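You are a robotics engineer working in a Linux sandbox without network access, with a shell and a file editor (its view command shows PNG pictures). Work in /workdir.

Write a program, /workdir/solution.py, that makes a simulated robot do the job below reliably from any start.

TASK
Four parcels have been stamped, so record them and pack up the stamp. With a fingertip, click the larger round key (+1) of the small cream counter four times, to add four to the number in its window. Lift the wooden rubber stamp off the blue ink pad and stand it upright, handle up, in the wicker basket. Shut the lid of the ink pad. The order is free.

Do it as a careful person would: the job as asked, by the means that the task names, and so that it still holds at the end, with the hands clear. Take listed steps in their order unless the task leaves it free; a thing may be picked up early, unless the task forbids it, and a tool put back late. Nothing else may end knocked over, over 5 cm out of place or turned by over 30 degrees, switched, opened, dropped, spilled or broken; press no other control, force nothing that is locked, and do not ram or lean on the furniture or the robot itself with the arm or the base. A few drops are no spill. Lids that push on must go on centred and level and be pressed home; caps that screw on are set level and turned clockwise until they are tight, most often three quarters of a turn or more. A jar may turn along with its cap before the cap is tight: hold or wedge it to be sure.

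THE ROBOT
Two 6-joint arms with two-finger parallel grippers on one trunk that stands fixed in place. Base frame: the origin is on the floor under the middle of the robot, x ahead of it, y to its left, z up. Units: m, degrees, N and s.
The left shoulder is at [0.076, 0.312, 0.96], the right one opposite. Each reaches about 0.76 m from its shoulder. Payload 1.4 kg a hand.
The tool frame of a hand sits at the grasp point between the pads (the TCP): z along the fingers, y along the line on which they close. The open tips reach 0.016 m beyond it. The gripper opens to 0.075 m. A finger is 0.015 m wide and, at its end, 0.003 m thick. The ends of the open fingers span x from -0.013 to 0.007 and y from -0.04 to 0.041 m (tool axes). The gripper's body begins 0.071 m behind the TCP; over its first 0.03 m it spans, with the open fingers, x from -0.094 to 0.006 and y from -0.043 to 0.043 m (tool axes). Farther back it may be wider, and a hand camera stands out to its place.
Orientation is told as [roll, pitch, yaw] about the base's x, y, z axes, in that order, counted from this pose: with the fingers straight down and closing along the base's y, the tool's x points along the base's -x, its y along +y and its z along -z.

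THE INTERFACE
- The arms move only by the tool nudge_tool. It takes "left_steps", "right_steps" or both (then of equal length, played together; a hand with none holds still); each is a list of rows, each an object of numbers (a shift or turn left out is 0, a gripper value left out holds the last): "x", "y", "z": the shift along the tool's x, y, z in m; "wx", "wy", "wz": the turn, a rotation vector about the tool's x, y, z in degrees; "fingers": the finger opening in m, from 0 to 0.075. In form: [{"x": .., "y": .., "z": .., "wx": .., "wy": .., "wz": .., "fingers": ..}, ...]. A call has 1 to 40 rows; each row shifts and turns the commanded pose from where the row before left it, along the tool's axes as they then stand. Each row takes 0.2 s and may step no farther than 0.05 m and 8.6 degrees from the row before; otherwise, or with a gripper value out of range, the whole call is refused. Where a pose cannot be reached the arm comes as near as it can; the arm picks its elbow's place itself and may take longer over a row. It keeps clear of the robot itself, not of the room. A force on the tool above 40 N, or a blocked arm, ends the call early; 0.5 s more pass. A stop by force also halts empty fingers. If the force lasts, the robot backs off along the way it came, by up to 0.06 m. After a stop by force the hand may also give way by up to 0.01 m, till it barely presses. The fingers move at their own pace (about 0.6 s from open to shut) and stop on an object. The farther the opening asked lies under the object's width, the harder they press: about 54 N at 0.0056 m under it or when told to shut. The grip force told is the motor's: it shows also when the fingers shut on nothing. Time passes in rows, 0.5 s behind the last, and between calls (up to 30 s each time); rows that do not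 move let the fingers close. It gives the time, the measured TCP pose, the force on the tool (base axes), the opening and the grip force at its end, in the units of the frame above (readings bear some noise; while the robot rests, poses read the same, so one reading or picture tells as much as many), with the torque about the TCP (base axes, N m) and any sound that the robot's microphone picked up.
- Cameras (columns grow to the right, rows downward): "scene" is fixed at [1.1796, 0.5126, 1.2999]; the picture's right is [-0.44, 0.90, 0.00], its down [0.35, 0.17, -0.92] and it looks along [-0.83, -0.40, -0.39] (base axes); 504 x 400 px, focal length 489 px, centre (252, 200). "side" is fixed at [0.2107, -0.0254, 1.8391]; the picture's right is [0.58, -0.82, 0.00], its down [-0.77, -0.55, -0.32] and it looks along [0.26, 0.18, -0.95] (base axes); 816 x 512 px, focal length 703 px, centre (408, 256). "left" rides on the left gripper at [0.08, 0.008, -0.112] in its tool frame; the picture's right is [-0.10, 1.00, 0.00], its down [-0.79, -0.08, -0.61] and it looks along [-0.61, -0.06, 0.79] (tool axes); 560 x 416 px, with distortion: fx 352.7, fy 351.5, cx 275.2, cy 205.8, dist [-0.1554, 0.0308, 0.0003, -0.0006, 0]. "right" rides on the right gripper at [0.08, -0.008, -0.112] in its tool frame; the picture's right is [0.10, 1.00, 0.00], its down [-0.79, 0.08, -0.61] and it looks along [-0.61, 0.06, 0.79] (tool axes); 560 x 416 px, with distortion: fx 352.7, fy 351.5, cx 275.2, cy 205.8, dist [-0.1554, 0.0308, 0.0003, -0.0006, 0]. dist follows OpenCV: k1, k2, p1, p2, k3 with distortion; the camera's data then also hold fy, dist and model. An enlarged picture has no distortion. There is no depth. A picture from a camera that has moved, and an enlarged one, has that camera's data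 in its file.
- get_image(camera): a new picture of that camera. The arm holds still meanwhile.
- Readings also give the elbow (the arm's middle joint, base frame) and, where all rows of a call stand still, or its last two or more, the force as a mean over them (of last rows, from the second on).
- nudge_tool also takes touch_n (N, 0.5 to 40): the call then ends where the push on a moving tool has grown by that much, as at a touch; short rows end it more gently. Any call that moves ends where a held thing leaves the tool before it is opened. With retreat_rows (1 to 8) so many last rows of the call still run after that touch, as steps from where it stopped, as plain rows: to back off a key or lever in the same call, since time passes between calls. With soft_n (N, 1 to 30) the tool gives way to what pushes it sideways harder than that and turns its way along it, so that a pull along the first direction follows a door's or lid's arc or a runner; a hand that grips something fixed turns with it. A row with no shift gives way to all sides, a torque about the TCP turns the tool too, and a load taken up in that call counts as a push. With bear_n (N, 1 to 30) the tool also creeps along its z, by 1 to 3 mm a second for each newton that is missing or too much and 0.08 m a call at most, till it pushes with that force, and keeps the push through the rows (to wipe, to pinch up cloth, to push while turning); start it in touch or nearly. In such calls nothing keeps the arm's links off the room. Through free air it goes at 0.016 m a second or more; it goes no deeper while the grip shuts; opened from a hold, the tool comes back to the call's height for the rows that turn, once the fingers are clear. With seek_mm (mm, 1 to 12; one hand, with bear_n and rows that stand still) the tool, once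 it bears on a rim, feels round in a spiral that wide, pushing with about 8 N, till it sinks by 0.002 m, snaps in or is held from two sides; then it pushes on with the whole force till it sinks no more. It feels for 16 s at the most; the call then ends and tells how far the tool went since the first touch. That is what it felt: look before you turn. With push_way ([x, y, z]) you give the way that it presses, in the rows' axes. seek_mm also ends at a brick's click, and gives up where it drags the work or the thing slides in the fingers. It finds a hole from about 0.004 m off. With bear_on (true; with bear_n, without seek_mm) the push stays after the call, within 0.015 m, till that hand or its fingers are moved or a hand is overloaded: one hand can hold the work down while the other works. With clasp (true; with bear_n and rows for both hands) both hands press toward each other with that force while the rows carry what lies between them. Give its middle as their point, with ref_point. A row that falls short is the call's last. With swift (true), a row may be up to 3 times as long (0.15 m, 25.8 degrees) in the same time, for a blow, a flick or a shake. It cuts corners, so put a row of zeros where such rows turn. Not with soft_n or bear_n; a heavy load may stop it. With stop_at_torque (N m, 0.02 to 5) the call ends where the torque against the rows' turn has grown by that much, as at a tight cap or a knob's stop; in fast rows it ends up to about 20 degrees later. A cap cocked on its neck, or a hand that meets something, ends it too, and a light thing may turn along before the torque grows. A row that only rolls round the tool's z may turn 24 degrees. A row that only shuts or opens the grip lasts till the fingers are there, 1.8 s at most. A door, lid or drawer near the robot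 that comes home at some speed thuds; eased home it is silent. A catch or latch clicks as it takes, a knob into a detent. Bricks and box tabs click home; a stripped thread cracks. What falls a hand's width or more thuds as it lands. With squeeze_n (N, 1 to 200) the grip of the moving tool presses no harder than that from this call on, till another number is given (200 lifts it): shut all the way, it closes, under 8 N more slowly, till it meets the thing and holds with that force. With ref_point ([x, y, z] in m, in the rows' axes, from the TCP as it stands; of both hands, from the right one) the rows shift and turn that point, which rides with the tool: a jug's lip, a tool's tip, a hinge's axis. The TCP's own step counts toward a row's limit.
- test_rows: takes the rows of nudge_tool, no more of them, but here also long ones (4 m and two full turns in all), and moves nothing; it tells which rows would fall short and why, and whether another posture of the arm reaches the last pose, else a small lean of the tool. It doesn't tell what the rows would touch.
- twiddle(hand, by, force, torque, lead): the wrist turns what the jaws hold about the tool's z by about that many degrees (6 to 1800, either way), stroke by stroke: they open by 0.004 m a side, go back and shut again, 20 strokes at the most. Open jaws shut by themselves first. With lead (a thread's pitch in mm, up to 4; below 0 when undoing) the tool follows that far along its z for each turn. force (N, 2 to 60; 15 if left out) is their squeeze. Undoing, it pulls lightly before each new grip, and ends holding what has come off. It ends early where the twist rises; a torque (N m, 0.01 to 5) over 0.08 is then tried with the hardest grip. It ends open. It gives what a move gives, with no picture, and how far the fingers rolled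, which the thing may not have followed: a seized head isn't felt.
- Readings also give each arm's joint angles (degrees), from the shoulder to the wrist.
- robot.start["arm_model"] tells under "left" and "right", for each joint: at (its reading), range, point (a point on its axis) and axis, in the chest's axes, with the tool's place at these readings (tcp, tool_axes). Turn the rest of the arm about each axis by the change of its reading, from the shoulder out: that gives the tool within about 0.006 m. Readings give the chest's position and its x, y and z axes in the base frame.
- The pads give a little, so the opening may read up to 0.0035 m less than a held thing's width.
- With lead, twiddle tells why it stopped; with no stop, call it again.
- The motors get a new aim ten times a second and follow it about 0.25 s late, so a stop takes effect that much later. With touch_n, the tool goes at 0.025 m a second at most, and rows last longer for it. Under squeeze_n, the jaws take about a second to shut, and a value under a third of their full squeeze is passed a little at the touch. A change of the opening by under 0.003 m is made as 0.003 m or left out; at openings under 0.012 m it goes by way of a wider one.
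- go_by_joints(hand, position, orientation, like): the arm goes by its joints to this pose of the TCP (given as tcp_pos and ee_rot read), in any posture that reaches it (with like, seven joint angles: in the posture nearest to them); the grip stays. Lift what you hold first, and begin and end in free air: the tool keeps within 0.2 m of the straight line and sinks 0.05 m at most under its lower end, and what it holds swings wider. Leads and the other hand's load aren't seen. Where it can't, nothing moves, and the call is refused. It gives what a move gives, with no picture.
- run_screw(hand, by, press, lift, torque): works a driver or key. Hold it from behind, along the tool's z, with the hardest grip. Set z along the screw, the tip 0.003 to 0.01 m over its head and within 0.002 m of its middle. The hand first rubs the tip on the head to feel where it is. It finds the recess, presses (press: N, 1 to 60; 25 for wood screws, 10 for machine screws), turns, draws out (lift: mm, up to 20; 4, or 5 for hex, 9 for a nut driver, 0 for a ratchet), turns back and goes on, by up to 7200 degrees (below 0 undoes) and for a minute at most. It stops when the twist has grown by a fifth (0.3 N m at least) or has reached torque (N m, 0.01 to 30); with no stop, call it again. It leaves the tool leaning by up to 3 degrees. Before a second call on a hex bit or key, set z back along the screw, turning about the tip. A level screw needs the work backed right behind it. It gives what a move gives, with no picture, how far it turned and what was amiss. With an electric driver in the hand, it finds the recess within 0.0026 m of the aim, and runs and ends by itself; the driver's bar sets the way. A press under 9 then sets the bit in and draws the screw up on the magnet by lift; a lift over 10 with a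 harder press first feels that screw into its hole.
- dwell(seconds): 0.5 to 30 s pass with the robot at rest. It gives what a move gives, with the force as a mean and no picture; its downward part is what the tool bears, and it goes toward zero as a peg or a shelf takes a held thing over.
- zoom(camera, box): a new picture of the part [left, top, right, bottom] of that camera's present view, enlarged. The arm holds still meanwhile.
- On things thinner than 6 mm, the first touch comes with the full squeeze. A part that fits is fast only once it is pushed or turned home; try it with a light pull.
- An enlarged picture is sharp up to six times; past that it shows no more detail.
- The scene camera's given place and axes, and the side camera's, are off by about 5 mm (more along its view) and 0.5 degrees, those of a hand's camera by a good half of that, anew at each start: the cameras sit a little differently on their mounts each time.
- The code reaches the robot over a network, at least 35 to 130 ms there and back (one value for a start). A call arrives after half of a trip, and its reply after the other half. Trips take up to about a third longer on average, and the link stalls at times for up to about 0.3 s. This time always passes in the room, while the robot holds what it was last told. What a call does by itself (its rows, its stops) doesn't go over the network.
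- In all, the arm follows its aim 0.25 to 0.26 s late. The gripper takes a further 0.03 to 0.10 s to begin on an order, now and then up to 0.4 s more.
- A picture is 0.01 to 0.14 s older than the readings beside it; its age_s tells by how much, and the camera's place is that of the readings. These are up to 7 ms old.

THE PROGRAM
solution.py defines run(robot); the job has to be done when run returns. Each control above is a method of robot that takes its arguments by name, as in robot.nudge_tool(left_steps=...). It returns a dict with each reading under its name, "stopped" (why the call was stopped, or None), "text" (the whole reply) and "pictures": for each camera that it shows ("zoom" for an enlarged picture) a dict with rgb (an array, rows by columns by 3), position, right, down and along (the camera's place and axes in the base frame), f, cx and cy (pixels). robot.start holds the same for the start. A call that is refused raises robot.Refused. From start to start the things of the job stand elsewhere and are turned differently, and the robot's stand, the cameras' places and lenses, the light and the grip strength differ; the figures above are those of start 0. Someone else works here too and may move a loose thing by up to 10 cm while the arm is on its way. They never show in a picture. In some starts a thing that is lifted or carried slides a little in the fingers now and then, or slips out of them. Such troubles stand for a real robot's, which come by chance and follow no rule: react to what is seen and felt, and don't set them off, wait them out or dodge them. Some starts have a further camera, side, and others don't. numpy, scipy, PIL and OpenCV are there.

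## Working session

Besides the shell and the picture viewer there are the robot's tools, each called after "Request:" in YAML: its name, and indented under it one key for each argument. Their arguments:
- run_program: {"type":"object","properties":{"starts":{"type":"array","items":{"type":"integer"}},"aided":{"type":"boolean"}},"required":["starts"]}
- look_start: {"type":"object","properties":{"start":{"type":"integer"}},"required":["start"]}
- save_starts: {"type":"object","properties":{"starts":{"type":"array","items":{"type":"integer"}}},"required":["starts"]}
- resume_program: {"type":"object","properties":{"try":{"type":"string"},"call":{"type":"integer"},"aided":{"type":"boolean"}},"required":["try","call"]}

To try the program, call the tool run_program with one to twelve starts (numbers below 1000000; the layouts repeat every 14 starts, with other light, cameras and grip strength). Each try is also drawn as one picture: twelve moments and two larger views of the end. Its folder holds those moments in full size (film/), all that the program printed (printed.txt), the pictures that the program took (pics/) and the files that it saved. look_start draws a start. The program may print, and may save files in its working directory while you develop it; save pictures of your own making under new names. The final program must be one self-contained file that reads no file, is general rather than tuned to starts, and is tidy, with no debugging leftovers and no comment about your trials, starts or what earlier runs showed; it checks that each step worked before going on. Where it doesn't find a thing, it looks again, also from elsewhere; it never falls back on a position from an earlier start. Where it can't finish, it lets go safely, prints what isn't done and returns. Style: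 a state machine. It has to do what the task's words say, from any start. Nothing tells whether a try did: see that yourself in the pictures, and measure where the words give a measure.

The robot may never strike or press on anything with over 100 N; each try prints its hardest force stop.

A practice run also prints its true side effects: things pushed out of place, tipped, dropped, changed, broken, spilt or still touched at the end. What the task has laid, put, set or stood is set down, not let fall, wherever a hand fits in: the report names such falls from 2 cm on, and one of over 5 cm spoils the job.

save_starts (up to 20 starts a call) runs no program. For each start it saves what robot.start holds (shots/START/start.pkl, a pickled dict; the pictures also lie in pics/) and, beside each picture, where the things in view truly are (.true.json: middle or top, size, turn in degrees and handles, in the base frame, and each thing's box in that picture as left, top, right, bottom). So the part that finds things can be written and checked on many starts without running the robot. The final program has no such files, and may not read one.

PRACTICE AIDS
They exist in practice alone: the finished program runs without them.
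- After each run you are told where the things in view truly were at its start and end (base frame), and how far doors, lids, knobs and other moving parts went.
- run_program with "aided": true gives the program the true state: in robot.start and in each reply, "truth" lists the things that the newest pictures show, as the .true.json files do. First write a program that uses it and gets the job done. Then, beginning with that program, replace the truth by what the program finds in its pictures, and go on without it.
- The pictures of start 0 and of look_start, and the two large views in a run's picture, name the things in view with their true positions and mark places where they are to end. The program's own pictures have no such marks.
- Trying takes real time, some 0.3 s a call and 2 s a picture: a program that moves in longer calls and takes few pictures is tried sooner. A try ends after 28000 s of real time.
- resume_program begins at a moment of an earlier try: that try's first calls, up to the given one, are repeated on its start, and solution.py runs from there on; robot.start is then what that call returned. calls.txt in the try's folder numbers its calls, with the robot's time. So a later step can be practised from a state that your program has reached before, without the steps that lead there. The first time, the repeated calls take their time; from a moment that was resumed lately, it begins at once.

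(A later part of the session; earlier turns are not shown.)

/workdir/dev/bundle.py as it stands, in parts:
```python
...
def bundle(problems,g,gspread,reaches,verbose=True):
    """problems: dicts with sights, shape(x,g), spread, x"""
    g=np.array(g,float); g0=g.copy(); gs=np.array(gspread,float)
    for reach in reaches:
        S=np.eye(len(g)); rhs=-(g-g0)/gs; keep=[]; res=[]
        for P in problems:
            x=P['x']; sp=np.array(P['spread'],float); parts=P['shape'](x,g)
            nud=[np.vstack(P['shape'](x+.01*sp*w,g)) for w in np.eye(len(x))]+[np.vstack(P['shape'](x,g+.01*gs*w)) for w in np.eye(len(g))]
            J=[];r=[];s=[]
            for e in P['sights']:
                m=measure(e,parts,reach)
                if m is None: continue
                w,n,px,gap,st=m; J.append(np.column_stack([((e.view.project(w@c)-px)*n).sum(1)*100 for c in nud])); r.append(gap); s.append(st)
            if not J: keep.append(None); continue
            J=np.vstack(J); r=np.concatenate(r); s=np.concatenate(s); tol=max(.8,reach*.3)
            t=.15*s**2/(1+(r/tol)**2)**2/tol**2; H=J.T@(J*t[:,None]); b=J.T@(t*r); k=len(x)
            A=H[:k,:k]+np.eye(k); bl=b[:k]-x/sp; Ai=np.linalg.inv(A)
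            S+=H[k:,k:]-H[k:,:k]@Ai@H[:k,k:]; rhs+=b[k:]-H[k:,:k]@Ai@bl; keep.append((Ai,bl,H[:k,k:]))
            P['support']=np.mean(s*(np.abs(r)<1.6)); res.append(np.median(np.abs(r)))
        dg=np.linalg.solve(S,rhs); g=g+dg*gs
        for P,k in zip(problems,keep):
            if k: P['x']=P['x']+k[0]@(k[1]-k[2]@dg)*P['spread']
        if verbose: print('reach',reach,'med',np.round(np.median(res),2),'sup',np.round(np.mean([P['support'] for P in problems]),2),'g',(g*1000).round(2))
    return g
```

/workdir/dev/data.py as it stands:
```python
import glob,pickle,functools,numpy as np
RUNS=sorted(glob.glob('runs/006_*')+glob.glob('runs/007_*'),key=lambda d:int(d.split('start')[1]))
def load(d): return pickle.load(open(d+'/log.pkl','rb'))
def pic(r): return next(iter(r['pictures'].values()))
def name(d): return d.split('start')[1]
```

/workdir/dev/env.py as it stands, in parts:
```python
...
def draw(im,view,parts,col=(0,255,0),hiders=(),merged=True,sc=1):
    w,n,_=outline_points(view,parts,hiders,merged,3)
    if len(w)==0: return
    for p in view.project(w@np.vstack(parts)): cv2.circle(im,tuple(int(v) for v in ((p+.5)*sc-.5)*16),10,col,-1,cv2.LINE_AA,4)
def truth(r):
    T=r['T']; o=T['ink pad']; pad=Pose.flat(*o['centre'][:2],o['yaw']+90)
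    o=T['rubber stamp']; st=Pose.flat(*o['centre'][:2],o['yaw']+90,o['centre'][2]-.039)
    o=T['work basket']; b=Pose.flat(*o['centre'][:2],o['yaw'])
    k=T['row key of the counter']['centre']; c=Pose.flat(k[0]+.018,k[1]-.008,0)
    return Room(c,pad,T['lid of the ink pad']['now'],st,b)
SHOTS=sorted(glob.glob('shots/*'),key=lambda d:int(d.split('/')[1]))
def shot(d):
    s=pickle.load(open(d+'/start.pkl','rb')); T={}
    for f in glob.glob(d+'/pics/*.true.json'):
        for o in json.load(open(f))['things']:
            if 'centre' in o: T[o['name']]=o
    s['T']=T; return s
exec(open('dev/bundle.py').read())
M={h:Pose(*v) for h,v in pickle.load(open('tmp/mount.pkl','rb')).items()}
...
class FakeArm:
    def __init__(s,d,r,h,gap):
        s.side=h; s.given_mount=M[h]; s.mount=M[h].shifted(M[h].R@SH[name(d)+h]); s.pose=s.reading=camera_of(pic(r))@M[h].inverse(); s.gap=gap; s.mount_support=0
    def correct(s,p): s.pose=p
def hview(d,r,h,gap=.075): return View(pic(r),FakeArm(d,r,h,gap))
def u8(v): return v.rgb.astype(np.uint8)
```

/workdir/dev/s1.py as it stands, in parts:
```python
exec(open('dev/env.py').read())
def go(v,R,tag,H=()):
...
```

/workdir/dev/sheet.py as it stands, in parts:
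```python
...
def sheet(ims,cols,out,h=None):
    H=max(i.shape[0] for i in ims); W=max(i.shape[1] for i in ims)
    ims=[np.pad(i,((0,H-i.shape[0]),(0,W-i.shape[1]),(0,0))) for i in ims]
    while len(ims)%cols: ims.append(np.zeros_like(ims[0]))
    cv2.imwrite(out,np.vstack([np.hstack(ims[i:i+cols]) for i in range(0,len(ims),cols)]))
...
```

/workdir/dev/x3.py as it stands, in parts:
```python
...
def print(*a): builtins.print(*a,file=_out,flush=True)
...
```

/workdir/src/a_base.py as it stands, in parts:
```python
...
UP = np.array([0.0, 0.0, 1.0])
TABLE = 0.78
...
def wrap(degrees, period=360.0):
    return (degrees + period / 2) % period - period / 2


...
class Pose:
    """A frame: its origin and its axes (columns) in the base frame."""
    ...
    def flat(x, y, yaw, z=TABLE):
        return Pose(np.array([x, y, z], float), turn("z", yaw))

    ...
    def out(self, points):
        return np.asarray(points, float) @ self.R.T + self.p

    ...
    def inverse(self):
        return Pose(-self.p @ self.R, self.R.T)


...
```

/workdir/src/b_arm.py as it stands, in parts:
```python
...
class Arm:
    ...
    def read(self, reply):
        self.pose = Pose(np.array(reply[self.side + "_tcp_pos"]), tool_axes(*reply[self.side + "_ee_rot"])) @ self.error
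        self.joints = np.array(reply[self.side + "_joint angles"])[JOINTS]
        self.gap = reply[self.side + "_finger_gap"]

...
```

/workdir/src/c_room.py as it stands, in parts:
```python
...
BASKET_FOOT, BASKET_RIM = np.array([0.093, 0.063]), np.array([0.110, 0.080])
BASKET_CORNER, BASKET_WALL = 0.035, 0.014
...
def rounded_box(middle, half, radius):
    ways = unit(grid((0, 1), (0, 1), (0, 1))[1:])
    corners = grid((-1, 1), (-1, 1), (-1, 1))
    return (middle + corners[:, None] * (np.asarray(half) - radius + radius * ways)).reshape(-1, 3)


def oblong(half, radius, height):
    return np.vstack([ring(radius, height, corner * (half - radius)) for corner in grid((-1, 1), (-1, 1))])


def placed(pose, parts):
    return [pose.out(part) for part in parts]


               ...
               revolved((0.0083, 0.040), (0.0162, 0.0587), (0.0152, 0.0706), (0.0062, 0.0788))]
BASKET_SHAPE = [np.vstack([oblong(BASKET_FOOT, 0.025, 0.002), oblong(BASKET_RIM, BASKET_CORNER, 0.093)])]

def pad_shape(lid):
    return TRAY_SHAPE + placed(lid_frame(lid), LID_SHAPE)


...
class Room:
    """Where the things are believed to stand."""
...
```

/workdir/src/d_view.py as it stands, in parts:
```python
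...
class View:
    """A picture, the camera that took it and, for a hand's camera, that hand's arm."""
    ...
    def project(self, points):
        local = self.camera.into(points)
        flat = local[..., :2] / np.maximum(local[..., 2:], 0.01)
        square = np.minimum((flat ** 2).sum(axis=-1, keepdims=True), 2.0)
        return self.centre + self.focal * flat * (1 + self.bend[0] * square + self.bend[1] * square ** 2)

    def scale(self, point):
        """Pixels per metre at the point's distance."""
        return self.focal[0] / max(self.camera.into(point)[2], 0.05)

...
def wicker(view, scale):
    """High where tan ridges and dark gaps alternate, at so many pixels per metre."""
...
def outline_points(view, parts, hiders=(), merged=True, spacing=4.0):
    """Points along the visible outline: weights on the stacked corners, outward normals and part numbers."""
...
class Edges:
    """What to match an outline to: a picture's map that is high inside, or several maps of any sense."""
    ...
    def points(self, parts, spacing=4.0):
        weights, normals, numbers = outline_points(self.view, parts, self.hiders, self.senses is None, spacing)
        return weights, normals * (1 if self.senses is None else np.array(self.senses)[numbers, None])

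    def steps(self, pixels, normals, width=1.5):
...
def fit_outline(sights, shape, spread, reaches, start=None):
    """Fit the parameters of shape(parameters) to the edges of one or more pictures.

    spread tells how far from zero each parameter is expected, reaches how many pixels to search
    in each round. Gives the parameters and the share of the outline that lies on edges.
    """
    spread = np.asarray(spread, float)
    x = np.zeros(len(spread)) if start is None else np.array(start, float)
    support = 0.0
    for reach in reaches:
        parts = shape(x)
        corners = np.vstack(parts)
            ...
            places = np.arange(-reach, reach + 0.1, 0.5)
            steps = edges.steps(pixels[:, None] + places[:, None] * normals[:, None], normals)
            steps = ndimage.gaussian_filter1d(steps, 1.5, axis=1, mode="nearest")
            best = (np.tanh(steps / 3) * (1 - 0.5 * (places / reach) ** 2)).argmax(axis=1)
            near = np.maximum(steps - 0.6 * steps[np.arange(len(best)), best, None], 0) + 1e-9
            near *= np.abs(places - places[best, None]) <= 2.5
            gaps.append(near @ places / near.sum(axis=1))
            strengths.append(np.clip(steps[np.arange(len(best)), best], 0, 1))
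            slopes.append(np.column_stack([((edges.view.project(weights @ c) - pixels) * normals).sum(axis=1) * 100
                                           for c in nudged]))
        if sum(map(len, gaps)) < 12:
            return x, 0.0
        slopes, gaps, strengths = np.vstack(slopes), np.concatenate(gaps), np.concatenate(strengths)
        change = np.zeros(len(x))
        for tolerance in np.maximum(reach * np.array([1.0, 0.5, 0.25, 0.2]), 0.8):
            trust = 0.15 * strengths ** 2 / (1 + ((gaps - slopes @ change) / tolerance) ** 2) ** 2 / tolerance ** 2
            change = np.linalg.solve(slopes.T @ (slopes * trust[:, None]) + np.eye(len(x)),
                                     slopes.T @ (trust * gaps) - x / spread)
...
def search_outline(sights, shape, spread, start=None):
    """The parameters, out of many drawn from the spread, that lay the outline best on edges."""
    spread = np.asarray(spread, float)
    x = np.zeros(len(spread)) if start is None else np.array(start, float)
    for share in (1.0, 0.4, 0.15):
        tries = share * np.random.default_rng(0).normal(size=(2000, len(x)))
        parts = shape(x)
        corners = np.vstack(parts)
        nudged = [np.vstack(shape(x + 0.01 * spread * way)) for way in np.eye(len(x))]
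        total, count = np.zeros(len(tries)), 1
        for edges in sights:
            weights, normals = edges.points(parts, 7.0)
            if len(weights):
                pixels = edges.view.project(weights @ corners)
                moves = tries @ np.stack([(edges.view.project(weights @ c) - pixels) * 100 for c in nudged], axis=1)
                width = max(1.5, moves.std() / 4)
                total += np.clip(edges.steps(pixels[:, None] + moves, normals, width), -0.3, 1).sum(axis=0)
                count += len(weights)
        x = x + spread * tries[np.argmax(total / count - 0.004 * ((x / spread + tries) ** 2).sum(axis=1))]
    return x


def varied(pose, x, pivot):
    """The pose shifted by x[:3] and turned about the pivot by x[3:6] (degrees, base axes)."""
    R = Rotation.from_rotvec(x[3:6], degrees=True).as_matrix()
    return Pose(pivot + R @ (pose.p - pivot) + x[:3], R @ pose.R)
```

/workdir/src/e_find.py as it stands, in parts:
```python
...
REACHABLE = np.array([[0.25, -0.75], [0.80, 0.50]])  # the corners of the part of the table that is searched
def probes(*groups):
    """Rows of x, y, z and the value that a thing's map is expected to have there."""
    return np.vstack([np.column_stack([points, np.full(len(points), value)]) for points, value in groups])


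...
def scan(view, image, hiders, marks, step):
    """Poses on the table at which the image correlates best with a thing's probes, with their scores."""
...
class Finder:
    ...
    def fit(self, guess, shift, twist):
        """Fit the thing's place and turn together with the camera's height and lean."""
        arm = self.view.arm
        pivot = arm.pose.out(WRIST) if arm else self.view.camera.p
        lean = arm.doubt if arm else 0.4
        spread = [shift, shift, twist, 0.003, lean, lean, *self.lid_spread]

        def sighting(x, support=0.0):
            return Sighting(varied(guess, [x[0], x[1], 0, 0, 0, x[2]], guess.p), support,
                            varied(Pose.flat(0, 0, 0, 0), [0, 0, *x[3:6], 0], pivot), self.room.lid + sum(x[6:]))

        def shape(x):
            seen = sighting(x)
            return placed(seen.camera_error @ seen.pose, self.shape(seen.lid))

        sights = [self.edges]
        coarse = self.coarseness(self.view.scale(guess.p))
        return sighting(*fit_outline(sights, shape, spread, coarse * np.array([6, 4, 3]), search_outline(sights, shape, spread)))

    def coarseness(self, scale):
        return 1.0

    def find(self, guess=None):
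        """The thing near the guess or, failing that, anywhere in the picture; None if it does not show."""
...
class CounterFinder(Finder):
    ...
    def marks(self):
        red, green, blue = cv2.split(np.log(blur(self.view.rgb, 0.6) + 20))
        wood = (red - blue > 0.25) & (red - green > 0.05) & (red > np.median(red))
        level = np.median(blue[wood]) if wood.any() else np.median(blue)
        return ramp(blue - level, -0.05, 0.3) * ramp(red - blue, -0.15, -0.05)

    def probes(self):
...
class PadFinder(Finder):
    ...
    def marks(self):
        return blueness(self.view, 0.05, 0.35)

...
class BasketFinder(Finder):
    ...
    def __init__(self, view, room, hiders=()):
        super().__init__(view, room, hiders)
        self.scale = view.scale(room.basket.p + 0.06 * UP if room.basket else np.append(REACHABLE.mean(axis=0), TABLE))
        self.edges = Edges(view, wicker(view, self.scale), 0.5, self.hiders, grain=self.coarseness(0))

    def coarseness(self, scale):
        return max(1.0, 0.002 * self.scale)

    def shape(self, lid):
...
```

```bash
cd /workdir && python3 - <<'EOF'
s=open('src/d_view.py').read()
s=s.replace('''        weights, normals, numbers = outline_points(self.view, parts, self.hiders, self.senses is None, spacing)
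        return weights, normals * (1 if self.senses is None else np.array(self.senses)[numbers, None])
''','''        """Weights that give points along the outline, and a step of one grain across it at each."""
        weights, normals, numbers = outline_points(self.view, parts, self.hiders, self.senses is None, spacing)
        return weights, self.grain * normals * (1 if self.senses is None else np.array(self.senses)[numbers, None])
''')
s=s.replace('''            slopes.append(np.column_stack([((edges.view.project(weights @ c) - pixels) * normals).sum(axis=1) * 100
                                           for c in nudged]))''','''            moves = np.stack([edges.view.project(weights @ c) - pixels for c in nudged], axis=1) * 100
            slopes.append((moves * normals[:, None]).sum(axis=2) / edges.grain ** 2)''')
s=s.replace("width = max(1.5, moves.std() / 4)","width = max(1.5, moves.std() / 4 / edges.grain)")
s=s.replace("reaches how many pixels to search","reaches how many grains to search")
open('src/d_view.py','w').write(s)
s=open('src/e_find.py').read()
s=s.replace('''        coarse = self.coarseness(self.view.scale(guess.p))
        return sighting(*fit_outline(sights, shape, spread, coarse * np.array([6, 4, 3]), search_outline(sights, shape, spread)))

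    def coarseness(self, scale):
        return 1.0
''','''        return sighting(*fit_outline(sights, shape, spread, (6, 4, 3), search_outline(sights, shape, spread)))
''')
s=s.replace('''        self.scale = view.scale(room.basket.p + 0.06 * UP if room.basket else np.append(REACHABLE.mean(axis=0), TABLE))
        self.edges = Edges(view, wicker(view, self.scale), 0.5, self.hiders, grain=self.coarseness(0))

    def coarseness(self, scale):
        return max(1.0, 0.002 * self.scale)
''','''        scale = view.scale(room.basket.p + 0.06 * UP if room.basket else np.append(REACHABLE.mean(axis=0), TABLE))
        self.edges = Edges(view, wicker(view, scale), 0.5, self.hiders, grain=max(1.3, 0.0025 * scale))
''')
open('src/e_find.py','w').write(s)
s=open('dev/bundle.py').read()
s=s.replace("((e.view.project(w@c)-px)*n).sum(1)*100","((e.view.project(w@c)-px)*n).sum(1)*100/e.grain**2")
open('dev/bundle.py','w').write(s)
s=open('dev/env.py').read()
s=s.replace("s.mount_support=0","s.mount_support=0; s.doubt=2.5")
open('dev/env.py','w').write(s)
EOF
cat > dev/b2.py <<'EOF'
exec(open('dev/env.py').read())
def bshape(g): return [np.vstack([oblong(g[0:2],g[2],g[3]),oblong(g[4:6],g[6],g[7]),oblong(g[4:6]-.005,g[6]-.005,g[8])])]
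G=np.array([.093,.063,.025,.002,.110,.080,.035,.09,.1])
PF=pickle.load(open('tmp/padfit.pkl','rb'))
probs=[]
for d in RUNS:
    L=dict(load(d))
    for t,h,gap in(('scene0','scene',0),('side0','side',0),('surveyR','right',.075),('over','right',.03),('placed','right',.055)):
        R=truth(L[t])
        if h=='right':
            v=hview(d,L[t],h,gap); x=PF[name(d)+'stampfarr']; t0=hview(d,L['stampfar'],h).arm.pose
            err=t0.inverse()@varied(Pose.flat(0,0,0,0),x,t0.p).inverse()@t0; v.arm.pose=v.arm.pose@err; v.camera=v.arm.pose@v.arm.mount
            H=[R.stamp.out(rounded_box([0,0,.011],[.036,.036,.016],.001)),R.stamp.out(rounded_box([0,0,.055],[.02,.02,.027],.01))] if t=='over' else []
            sp=[.002,.002,.002,1,1,1]; pv=v.arm.pose.p
        else: v=View(pic(L[t])); H=[]; sp=[.004,.004,.004,.4,.4,.4]; pv=v.camera.p
        F=BasketFinder(v,R,H); S=[F.edges]
        def shape(x,g,R=R,pv=pv): return placed(varied(R.basket,x,pv),bshape(g))
        P=dict(sights=S,shape=shape,spread=np.array(sp),name=name(d)+t,v=v,H=F.hiders)
        f=lambda x:shape(x,G); P['x'],s=fit_outline(S,f,P['spread'],(8,5,4)); probs.append(P)
g=bundle(probs,G,[.003]*9,(6,4,3,3,3))
print(np.array([P['support'] for P in probs]).reshape(-1,5).T)
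ims=[]
for P in probs[10:20]:
    v=P['v']; im=lab(u8(v),P['name']); p=P['shape'](P['x'],g); draw(im,v,p,hiders=P['H']); ims.append(cv2.resize(im,(480,int(480*im.shape[0]/im.shape[1]))))
sheet(ims,5,'tmp/s.png')
EOF
time python3 dev/b2.py
```

```text
reach 6 med 0.95 sup 0.61 g [ 93.77  63.34  23.66   1.97 109.36  78.59  34.27  91.13  98.89]
reach 4 med 0.84 sup 0.65 g [ 94.02  63.41  23.16   2.18 109.06  78.1   33.98  92.03  98.69]
reach 3 med 0.79 sup 0.65 g [ 94.05  63.37  22.85   2.25 108.89  77.86  33.72  92.52  98.58]
reach 3 med 0.78 sup 0.66 g [ 94.07  63.29  22.73   2.24 108.79  77.67  33.56  92.78  98.46]
reach 3 med 0.82 sup 0.66 g [ 94.08  63.23  22.68   2.15 108.7   77.52  33.45  93.05  98.31]
[[0.88 0.85 0.78 0.69 0.64 0.53 0.92 0.9  0.94 0.73 0.48 0.97 0.83 0.76]
 [0.59 0.4  0.51 0.77 0.61 0.5  0.65 0.81 0.88 0.55 0.67 0.87 0.93 0.83]
 [0.31 0.75 0.7  0.24 0.66 0.62 0.5  0.65 0.28 0.6  0.95 0.73 0.77 0.78]
 [0.84 0.88 0.95 0.34 0.92 0.64 0.5  0.06 0.25 0.72 0.84 0.56 0.5  0.77]
 [0.87 0.86 0.84 0.32 0.8  0.46 0.63 0.07 0.4  0.56 0.8  0.75 0.47 0.88]]
real	0m13.205s
user	0m8.868s
sys	0m4.498s
```

View /workdir/tmp/s.png

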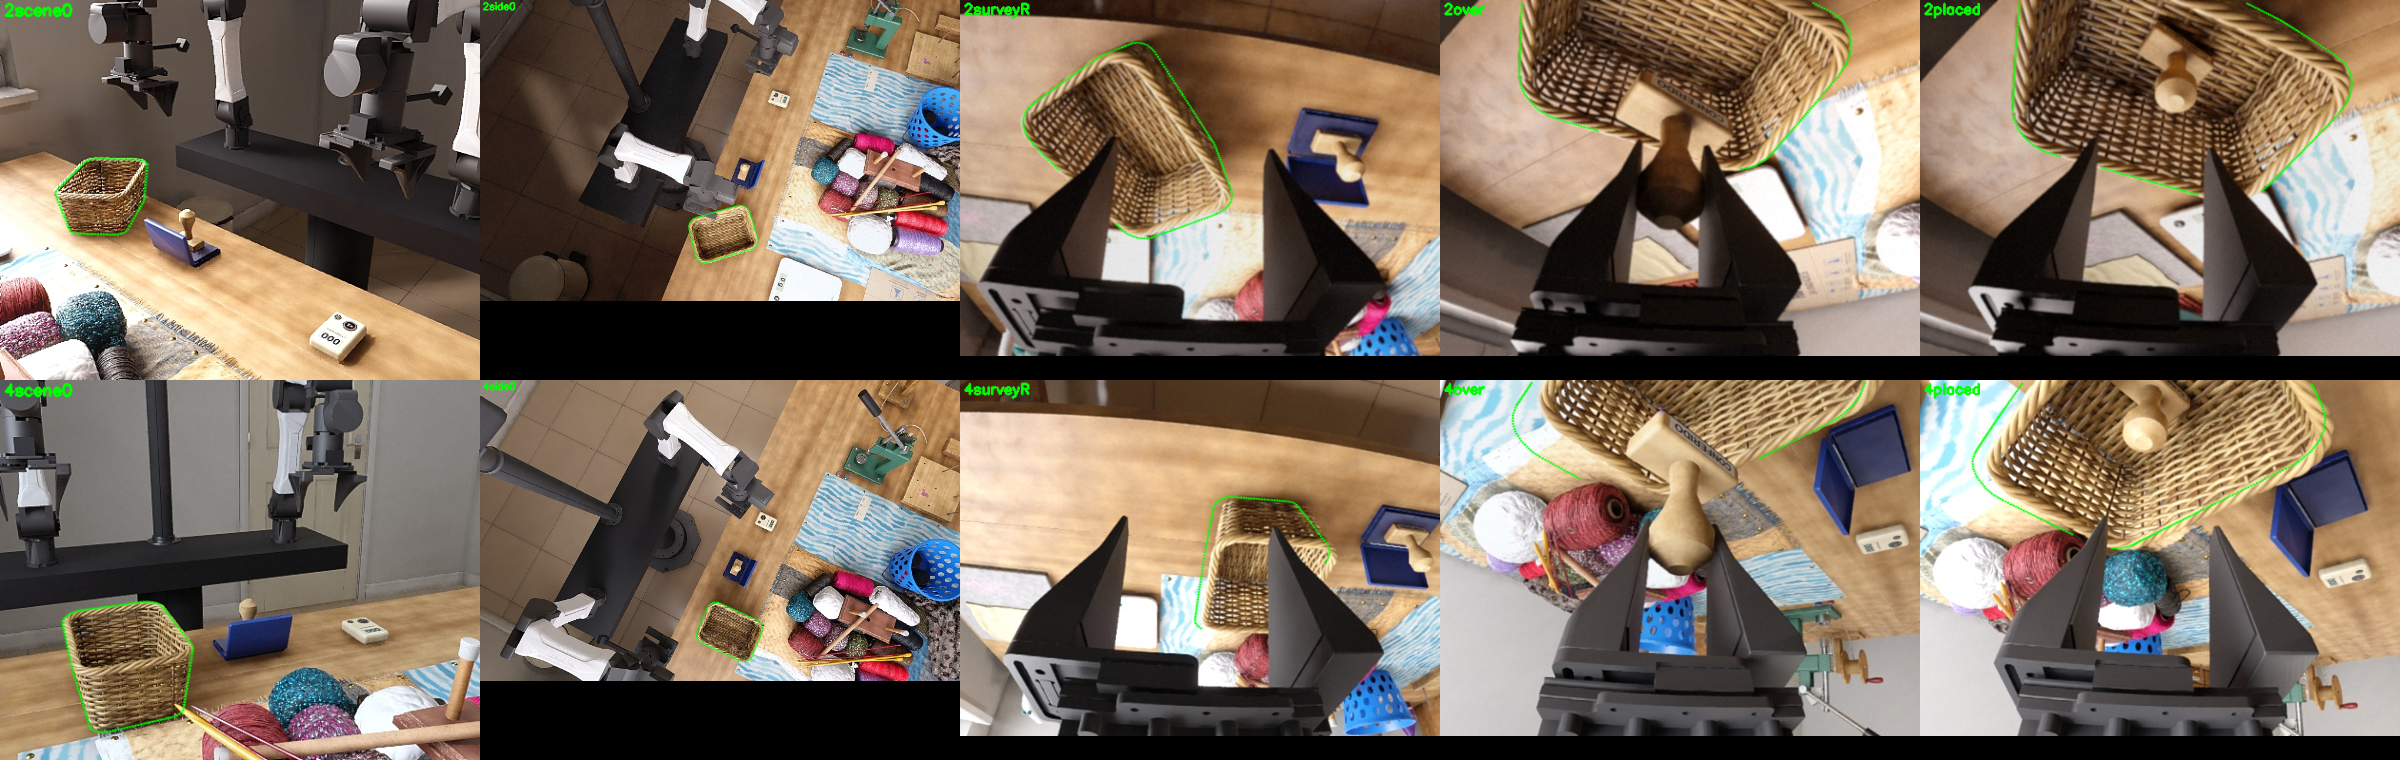

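```bash
cd /workdir && python3 - <<'EOF'
s=open('src/c_room.py').read()
s=s.replace("BASKET_SHAPE = [np.vstack([oblong(BASKET_FOOT, 0.025, 0.002), oblong(BASKET_RIM, BASKET_CORNER, 0.093)])]","""BASKET_SHAPE = [np.vstack([oblong(BASKET_FOOT, 0.023, 0.002), oblong(BASKET_RIM - 0.0015, 0.034, 0.093),
                           oblong(BASKET_RIM - 0.0065, 0.029, 0.098)])]""")
open('src/c_room.py','w').write(s)
EOF
cat > dev/s2.py <<'EOF'
exec(open('dev/env.py').read())
from multiprocessing import Pool
cv2.setNumThreads(1)
def go(v,R,tag):
    out=[]
    for n,F,per in(('counter',CounterFinder,360),('pad',PadFinder,360),('basket',BasketFinder,180)):
        f=F(v,Room()); T=getattr(R,n); c=scan(v,f.marks(),f.hiders,f.probes(),f.step)
        e=[]
        for p,sc in c:
            s=f.fit(p,f.step,9.); e.append((np.linalg.norm(s.pose.p-T.p)*1000,wrap(s.pose.yaw-T.yaw,per),s.support,sc))
        ok=sorted([x for x in e if x[0]<35 and abs(x[1])<15],key=lambda x:-x[2])
        bad=max([x[2:] for x in e if not(x[0]<35 and abs(x[1])<15)],default=(0,0))
        out.append((f"{n[0]}: {ok[0][0]:2.0f} {ok[0][1]:3.0f} {ok[0][2]:.2f} {ok[0][3]:.2f}" if ok else f"{n[0]}: MISS            ")+f"/{bad[0]:.2f} {bad[1]:.2f}")
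    return f'{tag:6}'+' | '.join(out)
def job(d):
    s=shot(d); R=truth(s)
    return '\n'.join(go(View(s['pictures'][c]),R,d[6:9]+c[:2]) for c in('scene','side'))
if __name__=='__main__':
    with Pool(2) as p:
        for r in p.imap(job,SHOTS[:20]): print(r)
EOF
export OMP_NUM_THREADS=1 OPENBLAS_NUM_THREADS=1; time python3 dev/s2.py
```

```text
0sc   c:  9  -0 0.98 0.89/0.47 0.69 | p:  8  -1 0.57 0.67/0.11 0.42 | b: 20   4 0.71 0.56/0.27 0.48
0si   c:  6   0 0.86 0.88/0.78 0.72 | p:  4   0 1.00 0.75/0.82 0.58 | b:  4   1 0.62 0.68/0.17 0.56
1sc   c:  8   0 0.91 0.71/0.26 0.63 | p:  6  -0 0.52 0.40/0.20 0.37 | b:  3   0 0.73 0.62/0.38 0.49
1si   c:  6  -0 1.00 0.83/0.49 0.67 | p:  6   0 0.90 0.76/0.73 0.76 | b:  7   1 0.54 0.48/0.21 0.54
2sc   c:  5  -1 0.79 0.82/0.31 0.65 | p:  5  -1 0.59 0.52/0.14 0.40 | b:  7  -0 0.76 0.54/0.29 0.51
2si   c:  7  -0 0.97 0.71/0.42 0.68 | p:  5   0 1.00 0.77/0.44 0.55 | b:  4   4 0.50 0.79/0.30 0.50
3sc   c: 17  -0 0.71 0.76/0.42 0.69 | p: 18  -1 0.56 0.70/0.23 0.44 | b: MISS            /0.61 0.50
3si   c:  3  -0 0.97 0.83/0.32 0.65 | p:  5  -0 0.96 0.76/0.57 0.58 | b:  4   1 0.86 0.75/0.37 0.46
4sc   c:  8   0 0.84 0.70/0.46 0.60 | p: 16   1 0.68 0.75/0.35 0.53 | b: 17  -1 0.81 0.66/0.39 0.45
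4si   c:  9  -0 1.00 0.87/0.78 0.72 | p: 10  -0 1.00 0.77/0.64 0.73 | b:  7  -1 0.77 0.75/0.23 0.52
5sc   c: 14  -2 0.82 0.76/0.34 0.66 | p:  9  -0 0.67 0.71/0.27 0.50 | b: MISS            /0.25 0.39
5si   c:  8  -0 0.93 0.84/0.50 0.66 | p:  8   0 1.00 0.80/0.63 0.80 | b: 12   0 0.64 0.84/0.36 0.45
6sc   c: 17  -1 0.88 0.71/0.30 0.66 | p: 16  -1 0.61 0.72/0.22 0.50 | b: 17  -1 0.59 0.64/0.53 0.51
6si   c:  6  -0 1.00 0.60/0.45 0.62 | p:  4   1 0.98 0.77/0.64 0.70 | b:  4   3 0.46 0.76/0.13 0.49
7sc   c:  7   1 0.90 0.82/0.38 0.66 | p: 14  13 0.43 0.78/0.32 0.57 | b:  7   0 0.94 0.61/0.19 0.39
7si   c:  2   1 0.98 0.83/0.77 0.66 | p:  2   0 0.87 0.74/0.66 0.61 | b:  3  -1 0.55 0.81/0.29 0.42
8sc   c:  9   0 0.94 0.71/0.55 0.64 | p: 14   1 0.69 0.80/0.25 0.50 | b: 14  -2 0.82 0.65/0.29 0.45
8si   c:  7  -0 1.00 0.88/0.78 0.74 | p:  4  -0 0.96 0.76/0.74 0.70 | b: 10  -1 0.74 0.74/0.18 0.48
9sc   c:  8   0 0.94 0.88/0.75 0.70 | p:  5  -2 0.65 0.75/0.23 0.44 | b:  9   9 0.66 0.63/0.35 0.44
9si   c:  5   0 0.98 0.81/0.82 0.66 | p:  2   0 1.00 0.72/0.52 0.59 | b:  1   0 0.84 0.70/0.27 0.46
10sc  c: MISS            /0.40 0.60 | p: 16  -1 0.73 0.79/0.22 0.46 | b:  1   2 0.86 0.63/0.26 0.47
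10si  c:  7  -1 0.87 0.82/0.76 0.67 | p:  7   0 0.91 0.72/0.44 0.48 | b:  4   1 0.75 0.73/0.13 0.48
11sc  c: 16   1 0.49 0.71/0.33 0.65 | p:  8   0 0.47 0.69/0.33 0.45 | b: MISS            /0.45 0.48
11si  c: 10   0 0.88 0.85/0.82 0.74 | p: 10   0 1.00 0.73/0.43 0.64 | b: 14  -1 0.77 0.69/0.42 0.53
12sc  c: 14   1 0.88 0.87/0.42 0.70 | p: 16   0 0.36 0.71/0.20 0.42 | b: 13   3 0.92 0.66/0.36 0.44
12si  c:  7   0 1.00 0.89/0.50 0.71 | p:  7  -0 1.00 0.77/0.63 0.68 | b:  4  -1 0.78 0.72/0.27 0.46
13sc  c: 12   1 0.89 0.81/0.38 0.65 | p: 10  -0 0.61 0.72/0.32 0.51 | b: 19   5 0.83 0.60/0.30 0.52
13si  c:  7  -0 0.92 0.75/0.43 0.61 | p:  6   0 0.98 0.68/0.46 0.52 | b: 12   0 0.91 0.66/0.41 0.53
14sc  c: 18   1 0.89 0.90/0.34 0.66 | p: 23  -1 0.40 0.72/0.11 0.41 | b: 23   2 0.91 0.62/0.25 0.38
14si  c:  8   0 0.92 0.82/0.79 0.64 | p:  6   0 0.97 0.74/0.53 0.48 | b:  3  -2 0.88 0.75/0.22 0.47
15sc  c: 18  -0 0.88 0.78/0.54 0.63 | p: 12  -2 0.69 0.81/0.22 0.46 | b:  9  -3 0.74 0.63/0.25 0.41
15si  c:  8   0 1.00 0.86/0.45 0.66 | p:  8   0 1.00 0.78/0.57 0.65 | b:  9  -0 0.73 0.75/0.37 0.46
16sc  c:  4  -0 0.91 0.84/0.75 0.65 | p: 15  10 0.69 0.78/0.22 0.48 | b:  0  -7 0.74 0.59/0.41 0.47
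16si  c:  2   0 0.97 0.80/0.79 0.66 | p:  2   1 0.76 0.55/0.50 0.47 | b:  4  -4 0.40 0.76/0.25 0.43
17sc  c: 13   1 0.82 0.71/0.44 0.67 | p: 13   1 0.64 0.74/0.20 0.49 | b: 13   1 0.82 0.64/0.41 0.42
17si  c:  6   0 0.94 0.74/0.80 0.64 | p:  6   0 1.00 0.77/0.45 0.59 | b:  6   0 0.78 0.75/0.29 0.46
18sc  c: 28   1 0.97 0.70/0.49 0.63 | p: 19   0 0.64 0.68/0.27 0.54 | b: 25  -6 0.60 0.61/0.21 0.47
18si  c:  4   0 0.95 0.81/0.80 0.72 | p:  4   1 1.00 0.75/0.49 0.56 | b: 10   0 0.91 0.72/0.37 0.47
19sc  c:  2  -0 0.86 0.75/0.33 0.66 | p:  3  -1 0.63 0.80/0.25 0.45 | b:  4 -10 0.53 0.41/0.35 0.48
19si  c:  3  -1 0.78 0.80/0.72 0.67 | p:  4   0 0.90 0.75/0.37 0.56 | b: 10   6 0.37 0.56/0.44 0.48
real	0m23.068s
user	0m43.044s
sys	0m1.078s
```

```bash
cd /workdir && cat > dev/s3.py <<'EOF'
exec(open('dev/env.py').read())
from multiprocessing import Pool
cv2.setNumThreads(1)
def stamp_hiders(st): return [st.out(rounded_box([0,0,.011],[.02,.035,.014],.001)),st.out(rounded_box([0,0,.055],[.02,.02,.027],.01))]
def job(d):
    L=dict(load(d)); out=[]; ims=[]
    err=Pose.flat(0,0,0,0)
    for t,h,gap,n,F,per in(('keyopen','left',.075,'counter',CounterFinder,360),('stampfar','right',.075,'pad',PadFinder,360),('surveyR','right',.075,'basket',BasketFinder,180),('over','right',.03,'basket',BasketFinder,180),('placed','right',.055,'basket',BasketFinder,180)):
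        v=hview(d,L[t],h,gap); R=truth(L[t]); T=getattr(R,n)
        if n=='basket': v.arm.pose=v.arm.pose@err; v.camera=v.arm.pose@v.arm.mount; v.arm.doubt=1
        f=F(v,R) if t!='over' else F(v,R,stamp_hiders(R.stamp)); s=f.find()
        if s and n=='pad': err=v.arm.pose.inverse()@s.camera_error.inverse()@v.arm.pose
        out.append(f"{t[:4]}: {np.linalg.norm(s.pose.p-T.p)*1000:3.0f} {wrap(s.pose.yaw-T.yaw,per):3.0f} {s.support:.2f}" if s else f'{t[:4]}: MISS        ')
        if t=='over':
            im=lab((u8(v)*.6+f.edges.image[...,None]*[100,0,100]).astype(np.uint8),name(d))
            if s: draw(im,v,placed(s.camera_error@s.pose,f.shape(0)),hiders=f.hiders)
            draw(im,v,placed(T,f.shape(0)),(255,255,0),hiders=f.hiders)
    return f'{name(d):3}'+' | '.join(out),im[:300]
if __name__=='__main__':
    with Pool(2) as p: R=p.map(job,RUNS)
    for r in R: print(r[0])
    sheet([r[1] for r in R[:12]],4,'tmp/s.png')
EOF
export OMP_NUM_THREADS=1 OPENBLAS_NUM_THREADS=1; time python3 dev/s3.py
```

```text
0  keyo:   3  -0 0.94 | stam:   3  -1 0.92 | surv:  13  -2 0.82 | over:  10  -6 0.94 | plac:  10   3 0.73
1  keyo:   3   0 0.92 | stam:   6  -3 0.99 | surv:   8  -2 0.78 | over:   5  -5 0.89 | plac:   4  -5 0.89
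2  keyo:   2   1 0.91 | stam:  11  -1 0.90 | surv:   8  -2 0.74 | over:   8  -1 0.91 | plac:   9  -1 0.87
4  keyo:   4   1 0.96 | stam:  14   0 0.92 | surv: MISS         | over: MISS         | plac:  11   1 0.64
5  keyo:  14  -3 0.58 | stam:   8  -3 0.97 | surv:   5  -4 0.70 | over:   3  -6 0.94 | plac:   4  -5 0.84
6  keyo:   4   0 0.87 | stam:   4   0 0.96 | surv: MISS         | over:   3   4 0.89 | plac:   6   2 0.65
7  keyo:   1   1 0.93 | stam:   5  -2 0.98 | surv: MISS         | over:   7  -5 0.69 | plac:   2  -3 0.72
8  keyo:  11   3 0.69 | stam:  12  -0 0.98 | surv:  15   3 0.57 | over:  42  -4 0.64 | plac:  18   7 0.70
9  keyo:   3  -1 0.81 | stam:  13   0 0.81 | surv: MISS         | over:   6   5 0.77 | plac:  10   3 0.73
10 keyo:  17  -0 0.56 | stam:   2  -3 0.91 | surv:  11  -4 0.62 | over:   9  -2 0.94 | plac:  10  -2 0.92
11 keyo:   4  -2 0.78 | stam:   3   2 0.93 | surv: MISS         | over: MISS         | plac:   5   3 0.81
12 keyo:   3  -1 0.94 | stam:   4   3 0.98 | surv: MISS         | over: MISS         | plac:   4   3 0.75
13 keyo:   3  -3 0.90 | stam:   7  -3 0.95 | surv:  13  -3 0.87 | over:   6  -3 0.89 | plac:   7  -3 0.77
17 keyo:   0   4 0.94 | stam:   7   9 0.96 | surv:  19   7 0.75 | over:  10  10 0.95 | plac:   4  11 0.91
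real	0m17.799s
user	0m32.512s
sys	0m0.970s
```

View /workdir/tmp/s.png

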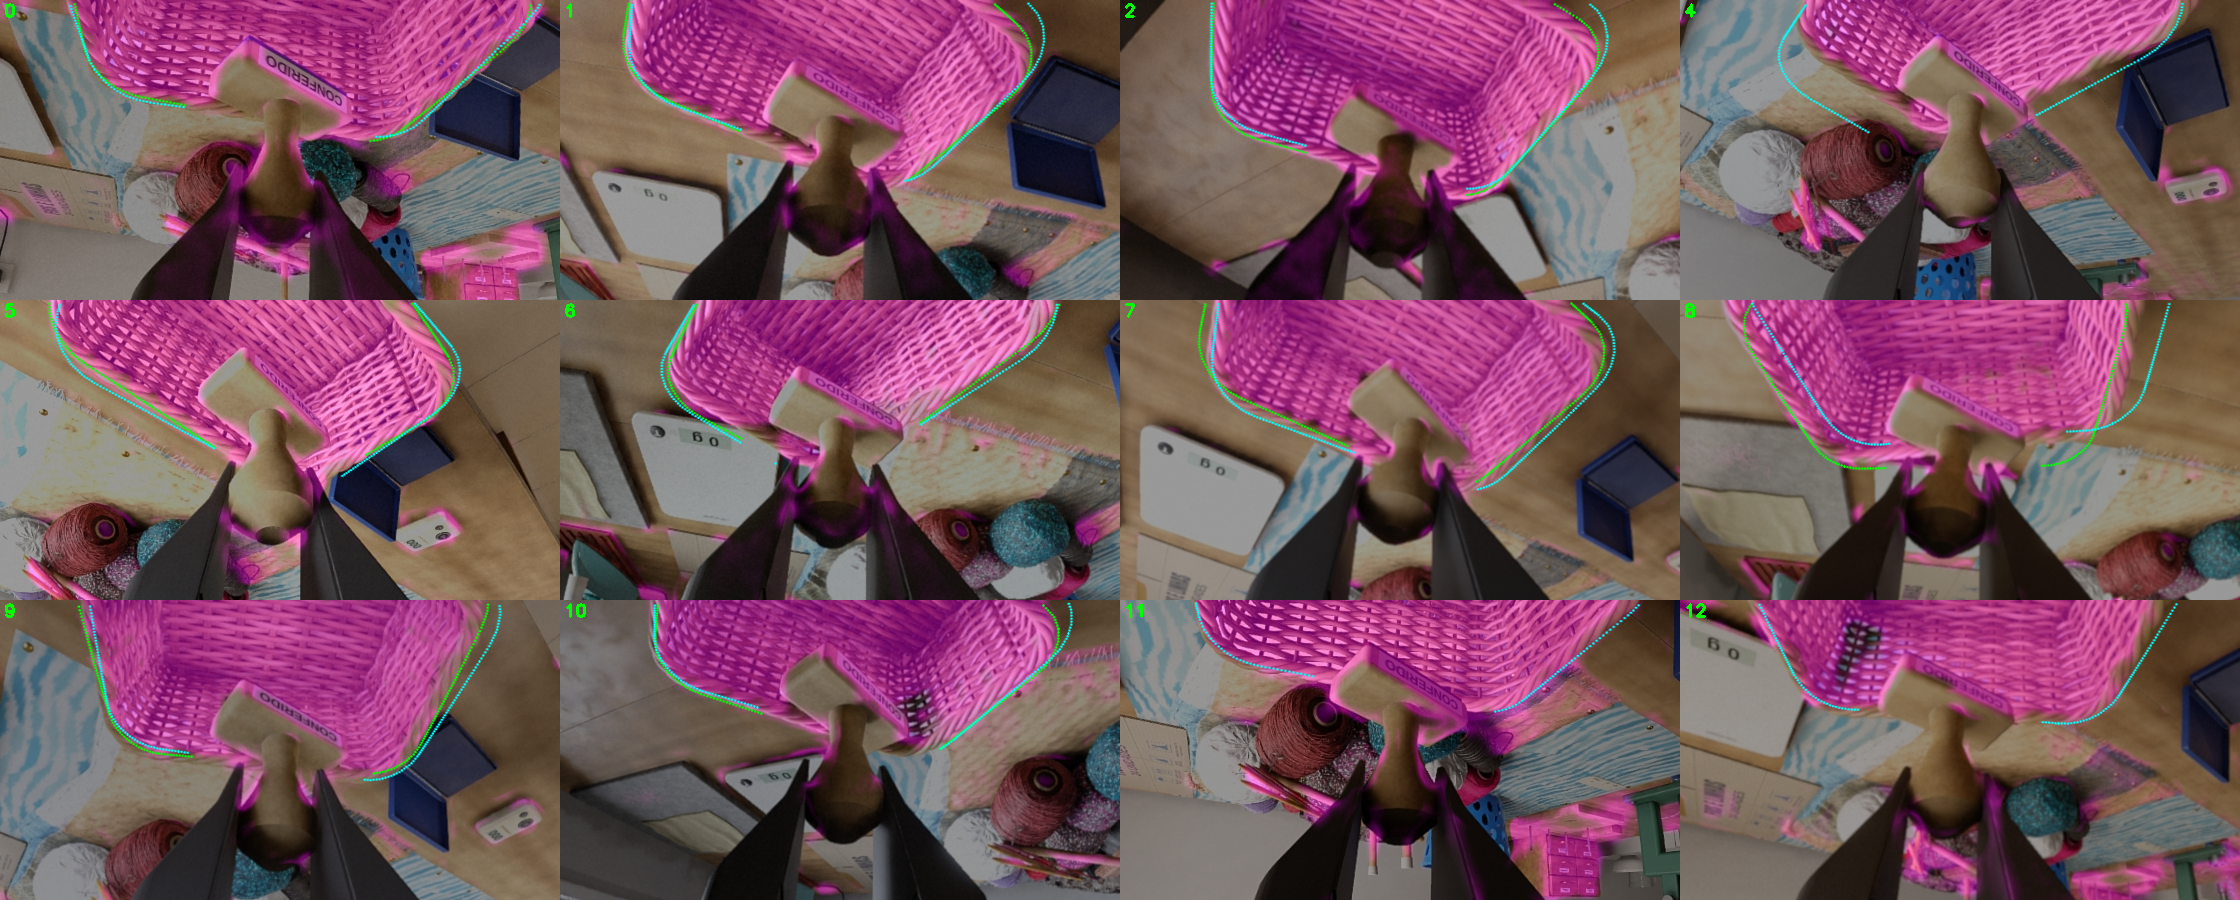

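```bash
cd /workdir && cat > dev/s4.py <<'EOF'
exec(open('dev/env.py').read())
def stamp_hiders(st): return [st.out(rounded_box([0,0,.011],[.02,.035,.014],.001)),st.out(rounded_box([0,0,.055],[.02,.02,.027],.01))]
for d in [r for r in RUNS if name(r) in('8','4','17','7')]:
    L=dict(load(d))
    for t,gap in(('surveyR',.075),('surveyR2',.075),('stampfar',.075),('stampnear',.075),('high',.03),('over',.03),('low',.03),('placed',.055)):
        v=hview(d,L[t],'right',gap); R=truth(L[t]); H=stamp_hiders(R.stamp)
        S=[]; parts=[]
        fs=[BasketFinder(v,R,H),PadFinder(v,R,H)]; pv=v.arm.pose.out(WRIST)
        P0=placed(R.basket,BASKET_SHAPE); P1=placed(R.pad,pad_shape(R.lid)); n=[len(P0[0]),sum(map(len,P1))]
        class Sub(Edges):
            def points(s,parts,spacing=4.0):
                w,nn=Edges.points(s,parts[s.sel],spacing); off=sum(len(p) for p in parts[:s.sel.start]); W=np.zeros((len(w),sum(map(len,parts)))); W[:,off:off+w.shape[1]]=w; return W,nn
        for f,sel in zip(fs,(slice(0,1),slice(1,4))):
            e=Sub(**f.edges.__dict__); e.sel=sel; S.append(e)
        sh=lambda x:placed(varied(Pose.flat(0,0,0,0),x,pv),P0+P1); sp=[.003]*3+[3.5]*3
        x,s=fit_outline(S,sh,sp,(8,6,5,4,3,3),search_outline(S,sh,sp))
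        print(name(d),f'{t:10}',round(s,2),'rot tool',v.arm.pose.R.T@-x[3:],'base',-x[3:],'shift',-x[:3]*1000)
EOF
export OMP_NUM_THREADS=1 OPENBLAS_NUM_THREADS=1; time python3 dev/s4.py; cat runs/007_start8/notes.txt | cut -c1-150
```

```text
4 surveyR    0.7 rot tool [-0.18 -3.3  -0.23] base [ 0.16 -3.3   0.26] shift [-0.35 -1.17  1.01]
4 surveyR2   0.77 rot tool [-1.59 -3.75 -0.37] base [ 2.72 -3.    0.61] shift [-0.89 -0.01  1.92]
4 stampfar   0.95 rot tool [-1.86 -3.57 -1.09] base [ 3.26 -2.    1.67] shift [-0.76  0.44  2.36]
4 stampnear  0.79 rot tool [-2.69 -2.92 -1.73] base [ 3.31 -1.11  2.58] shift [-0.78  1.8   2.55]
4 high       0.93 rot tool [-1.64 -3.45 -1.43] base [ 3.   -2.02  1.87] shift [-0.52  0.99  2.05]
4 over       0.48 rot tool [ 1.68 -6.14 -1.06] base [ 2.68 -5.86  0.34] shift [0.68 0.61 1.32]
4 low        0.5 rot tool [-0.54 -0.85 -0.37] base [ 0.86 -0.37  0.53] shift [-0.45 -2.14  1.87]
4 placed     0.62 rot tool [ 1.42 -3.3  -1.85] base [ 0.82 -3.76  1.24] shift [-1.06 -0.94  1.13]
7 surveyR    0.63 rot tool [ 0.93  0.48 -2.  ] base [-1.1   0.5   1.91] shift [-1.3  -0.67  2.39]
7 surveyR2   0.91 rot tool [ 1.58  0.21 -2.81] base [-1.98 -0.5   2.5 ] shift [-0.12 -0.39  1.53]
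7 stampfar   0.99 rot tool [ 2.02  0.85 -1.99] base [-2.49 -0.79  1.39] shift [ 0.18  0.03 -0.39]
7 stampnear  0.99 rot tool [ 1.52  0.96 -2.4 ] base [-2.25 -0.51  1.91] shift [-0.08 -0.05 -0.56]
7 high       0.99 rot tool [ 1.85  0.95 -2.1 ] base [-2.4  -0.64  1.61] shift [ 0.3  -0.38 -1.15]
7 over       0.8 rot tool [ 0.57  0.77 -2.38] base [-1.38  0.23  2.16] shift [0.09 0.41 2.07]
7 low        0.68 rot tool [ 0.41  1.21 -2.  ] base [-1.33  0.72  1.83] shift [-1.76 -0.17  1.92]
7 placed     0.78 rot tool [ 0.82  0.56 -2.54] base [-1.51 -0.1   2.26] shift [0.59 0.32 2.22]
8 surveyR    0.8 rot tool [1.03 2.59 0.19] base [-1.    2.59 -0.28] shift [-0.45 -0.22  0.21]
8 surveyR2   0.94 rot tool [2.48 1.98 0.49] base [-2.9   1.05 -0.91] shift [-1.07 -1.19  0.93]
8 stampfar   0.99 rot tool [ 1.96  2.45 -0.21] base [-2.73  1.51 -0.32] shift [-0.57 -1.53  0.37]
8 stampnear  0.98 rot tool [ 1.83  2.53 -0.16] base [-2.64  1.64 -0.31] shift [ 0.08 -1.7  -0.73]
8 high       1.0 rot tool [2.11 2.84 0.07] base [-2.95  1.85 -0.58] shift [-0.25 -0.49 -0.22]
8 over       0.77 rot tool [-1.9   3.03  1.55] base [ 2.09  3.2  -0.73] shift [ 0.09  0.19 -1.66]
8 low        0.7 rot tool [-1.83  2.66  0.5 ] base [ 1.66  2.81 -0.02] shift [-0.29  0.36 -1.38]
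8 placed     0.68 rot tool [-2.27  2.7   1.19] base [ 2.28  2.89 -0.55] shift [-0.36  0.24  0.19]
17 surveyR    0.81 rot tool [ 0.6  -0.1   6.38] base [-0.09 -0.12 -6.4 ] shift [-0.43 -0.41  0.44]
17 surveyR2   0.87 rot tool [ 0.71 -0.15  6.54] base [ 0.37  0.05 -6.57] shift [-1.34 -0.64  0.74]
17 stampfar   0.99 rot tool [0.99 0.79 6.44] base [ 1.03  1.71 -6.25] shift [-0.48 -0.44 -0.09]
17 stampnear  0.93 rot tool [0.49 1.23 5.84] base [ 0.88  2.18 -5.51] shift [-1.58  0.25  0.65]
17 high       0.89 rot tool [0.97 0.88 5.58] base [ 0.56  1.52 -5.49] shift [-0.33 -0.17  0.45]
17 over       0.91 rot tool [ 0.09 -0.29  6.26] base [ 2.34 -0.84 -5.75] shift [-0.54  1.44 -1.26]
17 low        0.79 rot tool [ 0.12 -0.11  6.32] base [ 2.44 -0.69 -5.79] shift [-2.4   0.66  0.14]
17 placed     0.91 rot tool [ 0.28 -0.47  6.73] base [ 2.32 -1.04 -6.26] shift [-1.74 -0.   -0.72]
hover err [ 1.2 -0.2  0.2] gap 0.0
tilt 15 yaw 22.62319734833433 heading 22.623197348334322
pre err [-0.1 -0.4 -0.7] gap 0.075
at err [-0.7 -1.1 -0.6] gap 0.075
grip err [-1.5 -0.8 -3.4] gap 0.03
  CHANGE lifted rubber stamp [0.481, -0.128, 0.832] -> [0.467, -0.134, 0.865] -89.0 2 
  CHANGE high rubber stamp [0.467, -0.134, 0.865] -> [0.442, -0.148, 0.949] -89.0 2 
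place [ 0.51062863 -0.51220414  0.84779169] 4.920123738498326 clear 0.021921615839273677
  CHANGE over rubber stamp [0.442, -0.148, 0.949] -> [0.514, -0.503, 0.956] -109.0 7 
  CHANGE low rubber stamp [0.514, -0.504, 0.956] -> [0.513, -0.504, 0.842] -109.0 4 
set err [ 0.5 -1.1  0.3] gap 0.0298
  CHANGE set rubber stamp [0.513, -0.504, 0.842] -> [0.514, -0.505, 0.829] -109.0 4 
  CHANGE released rubber stamp [0.514, -0.505, 0.829] -> [0.513, -0.502, 0.827] -109.0 0 
stamp [0.513, -0.502, 0.827] 0
lid right 15 16.365801816843476 -0.035
  CHANGE lidhalf lid of the ink pad [0.531, -0.126, 0.822] -> [0.498, -0.127, 0.821] None None 54.0
  CHANGE lidend lid of the ink pad [0.498, -0.127, 0.821] -> [0.479, -0.127, 0.795] None None -0.0
lidend err [ 0.9 -0.2  0.7] gap 0.0
lidpressed err [ 1.1 -0.3  0.1] gap 0.0
lid now -0.0
real	0m7.598s
user	0m7.454s
sys	0m0.389s
```

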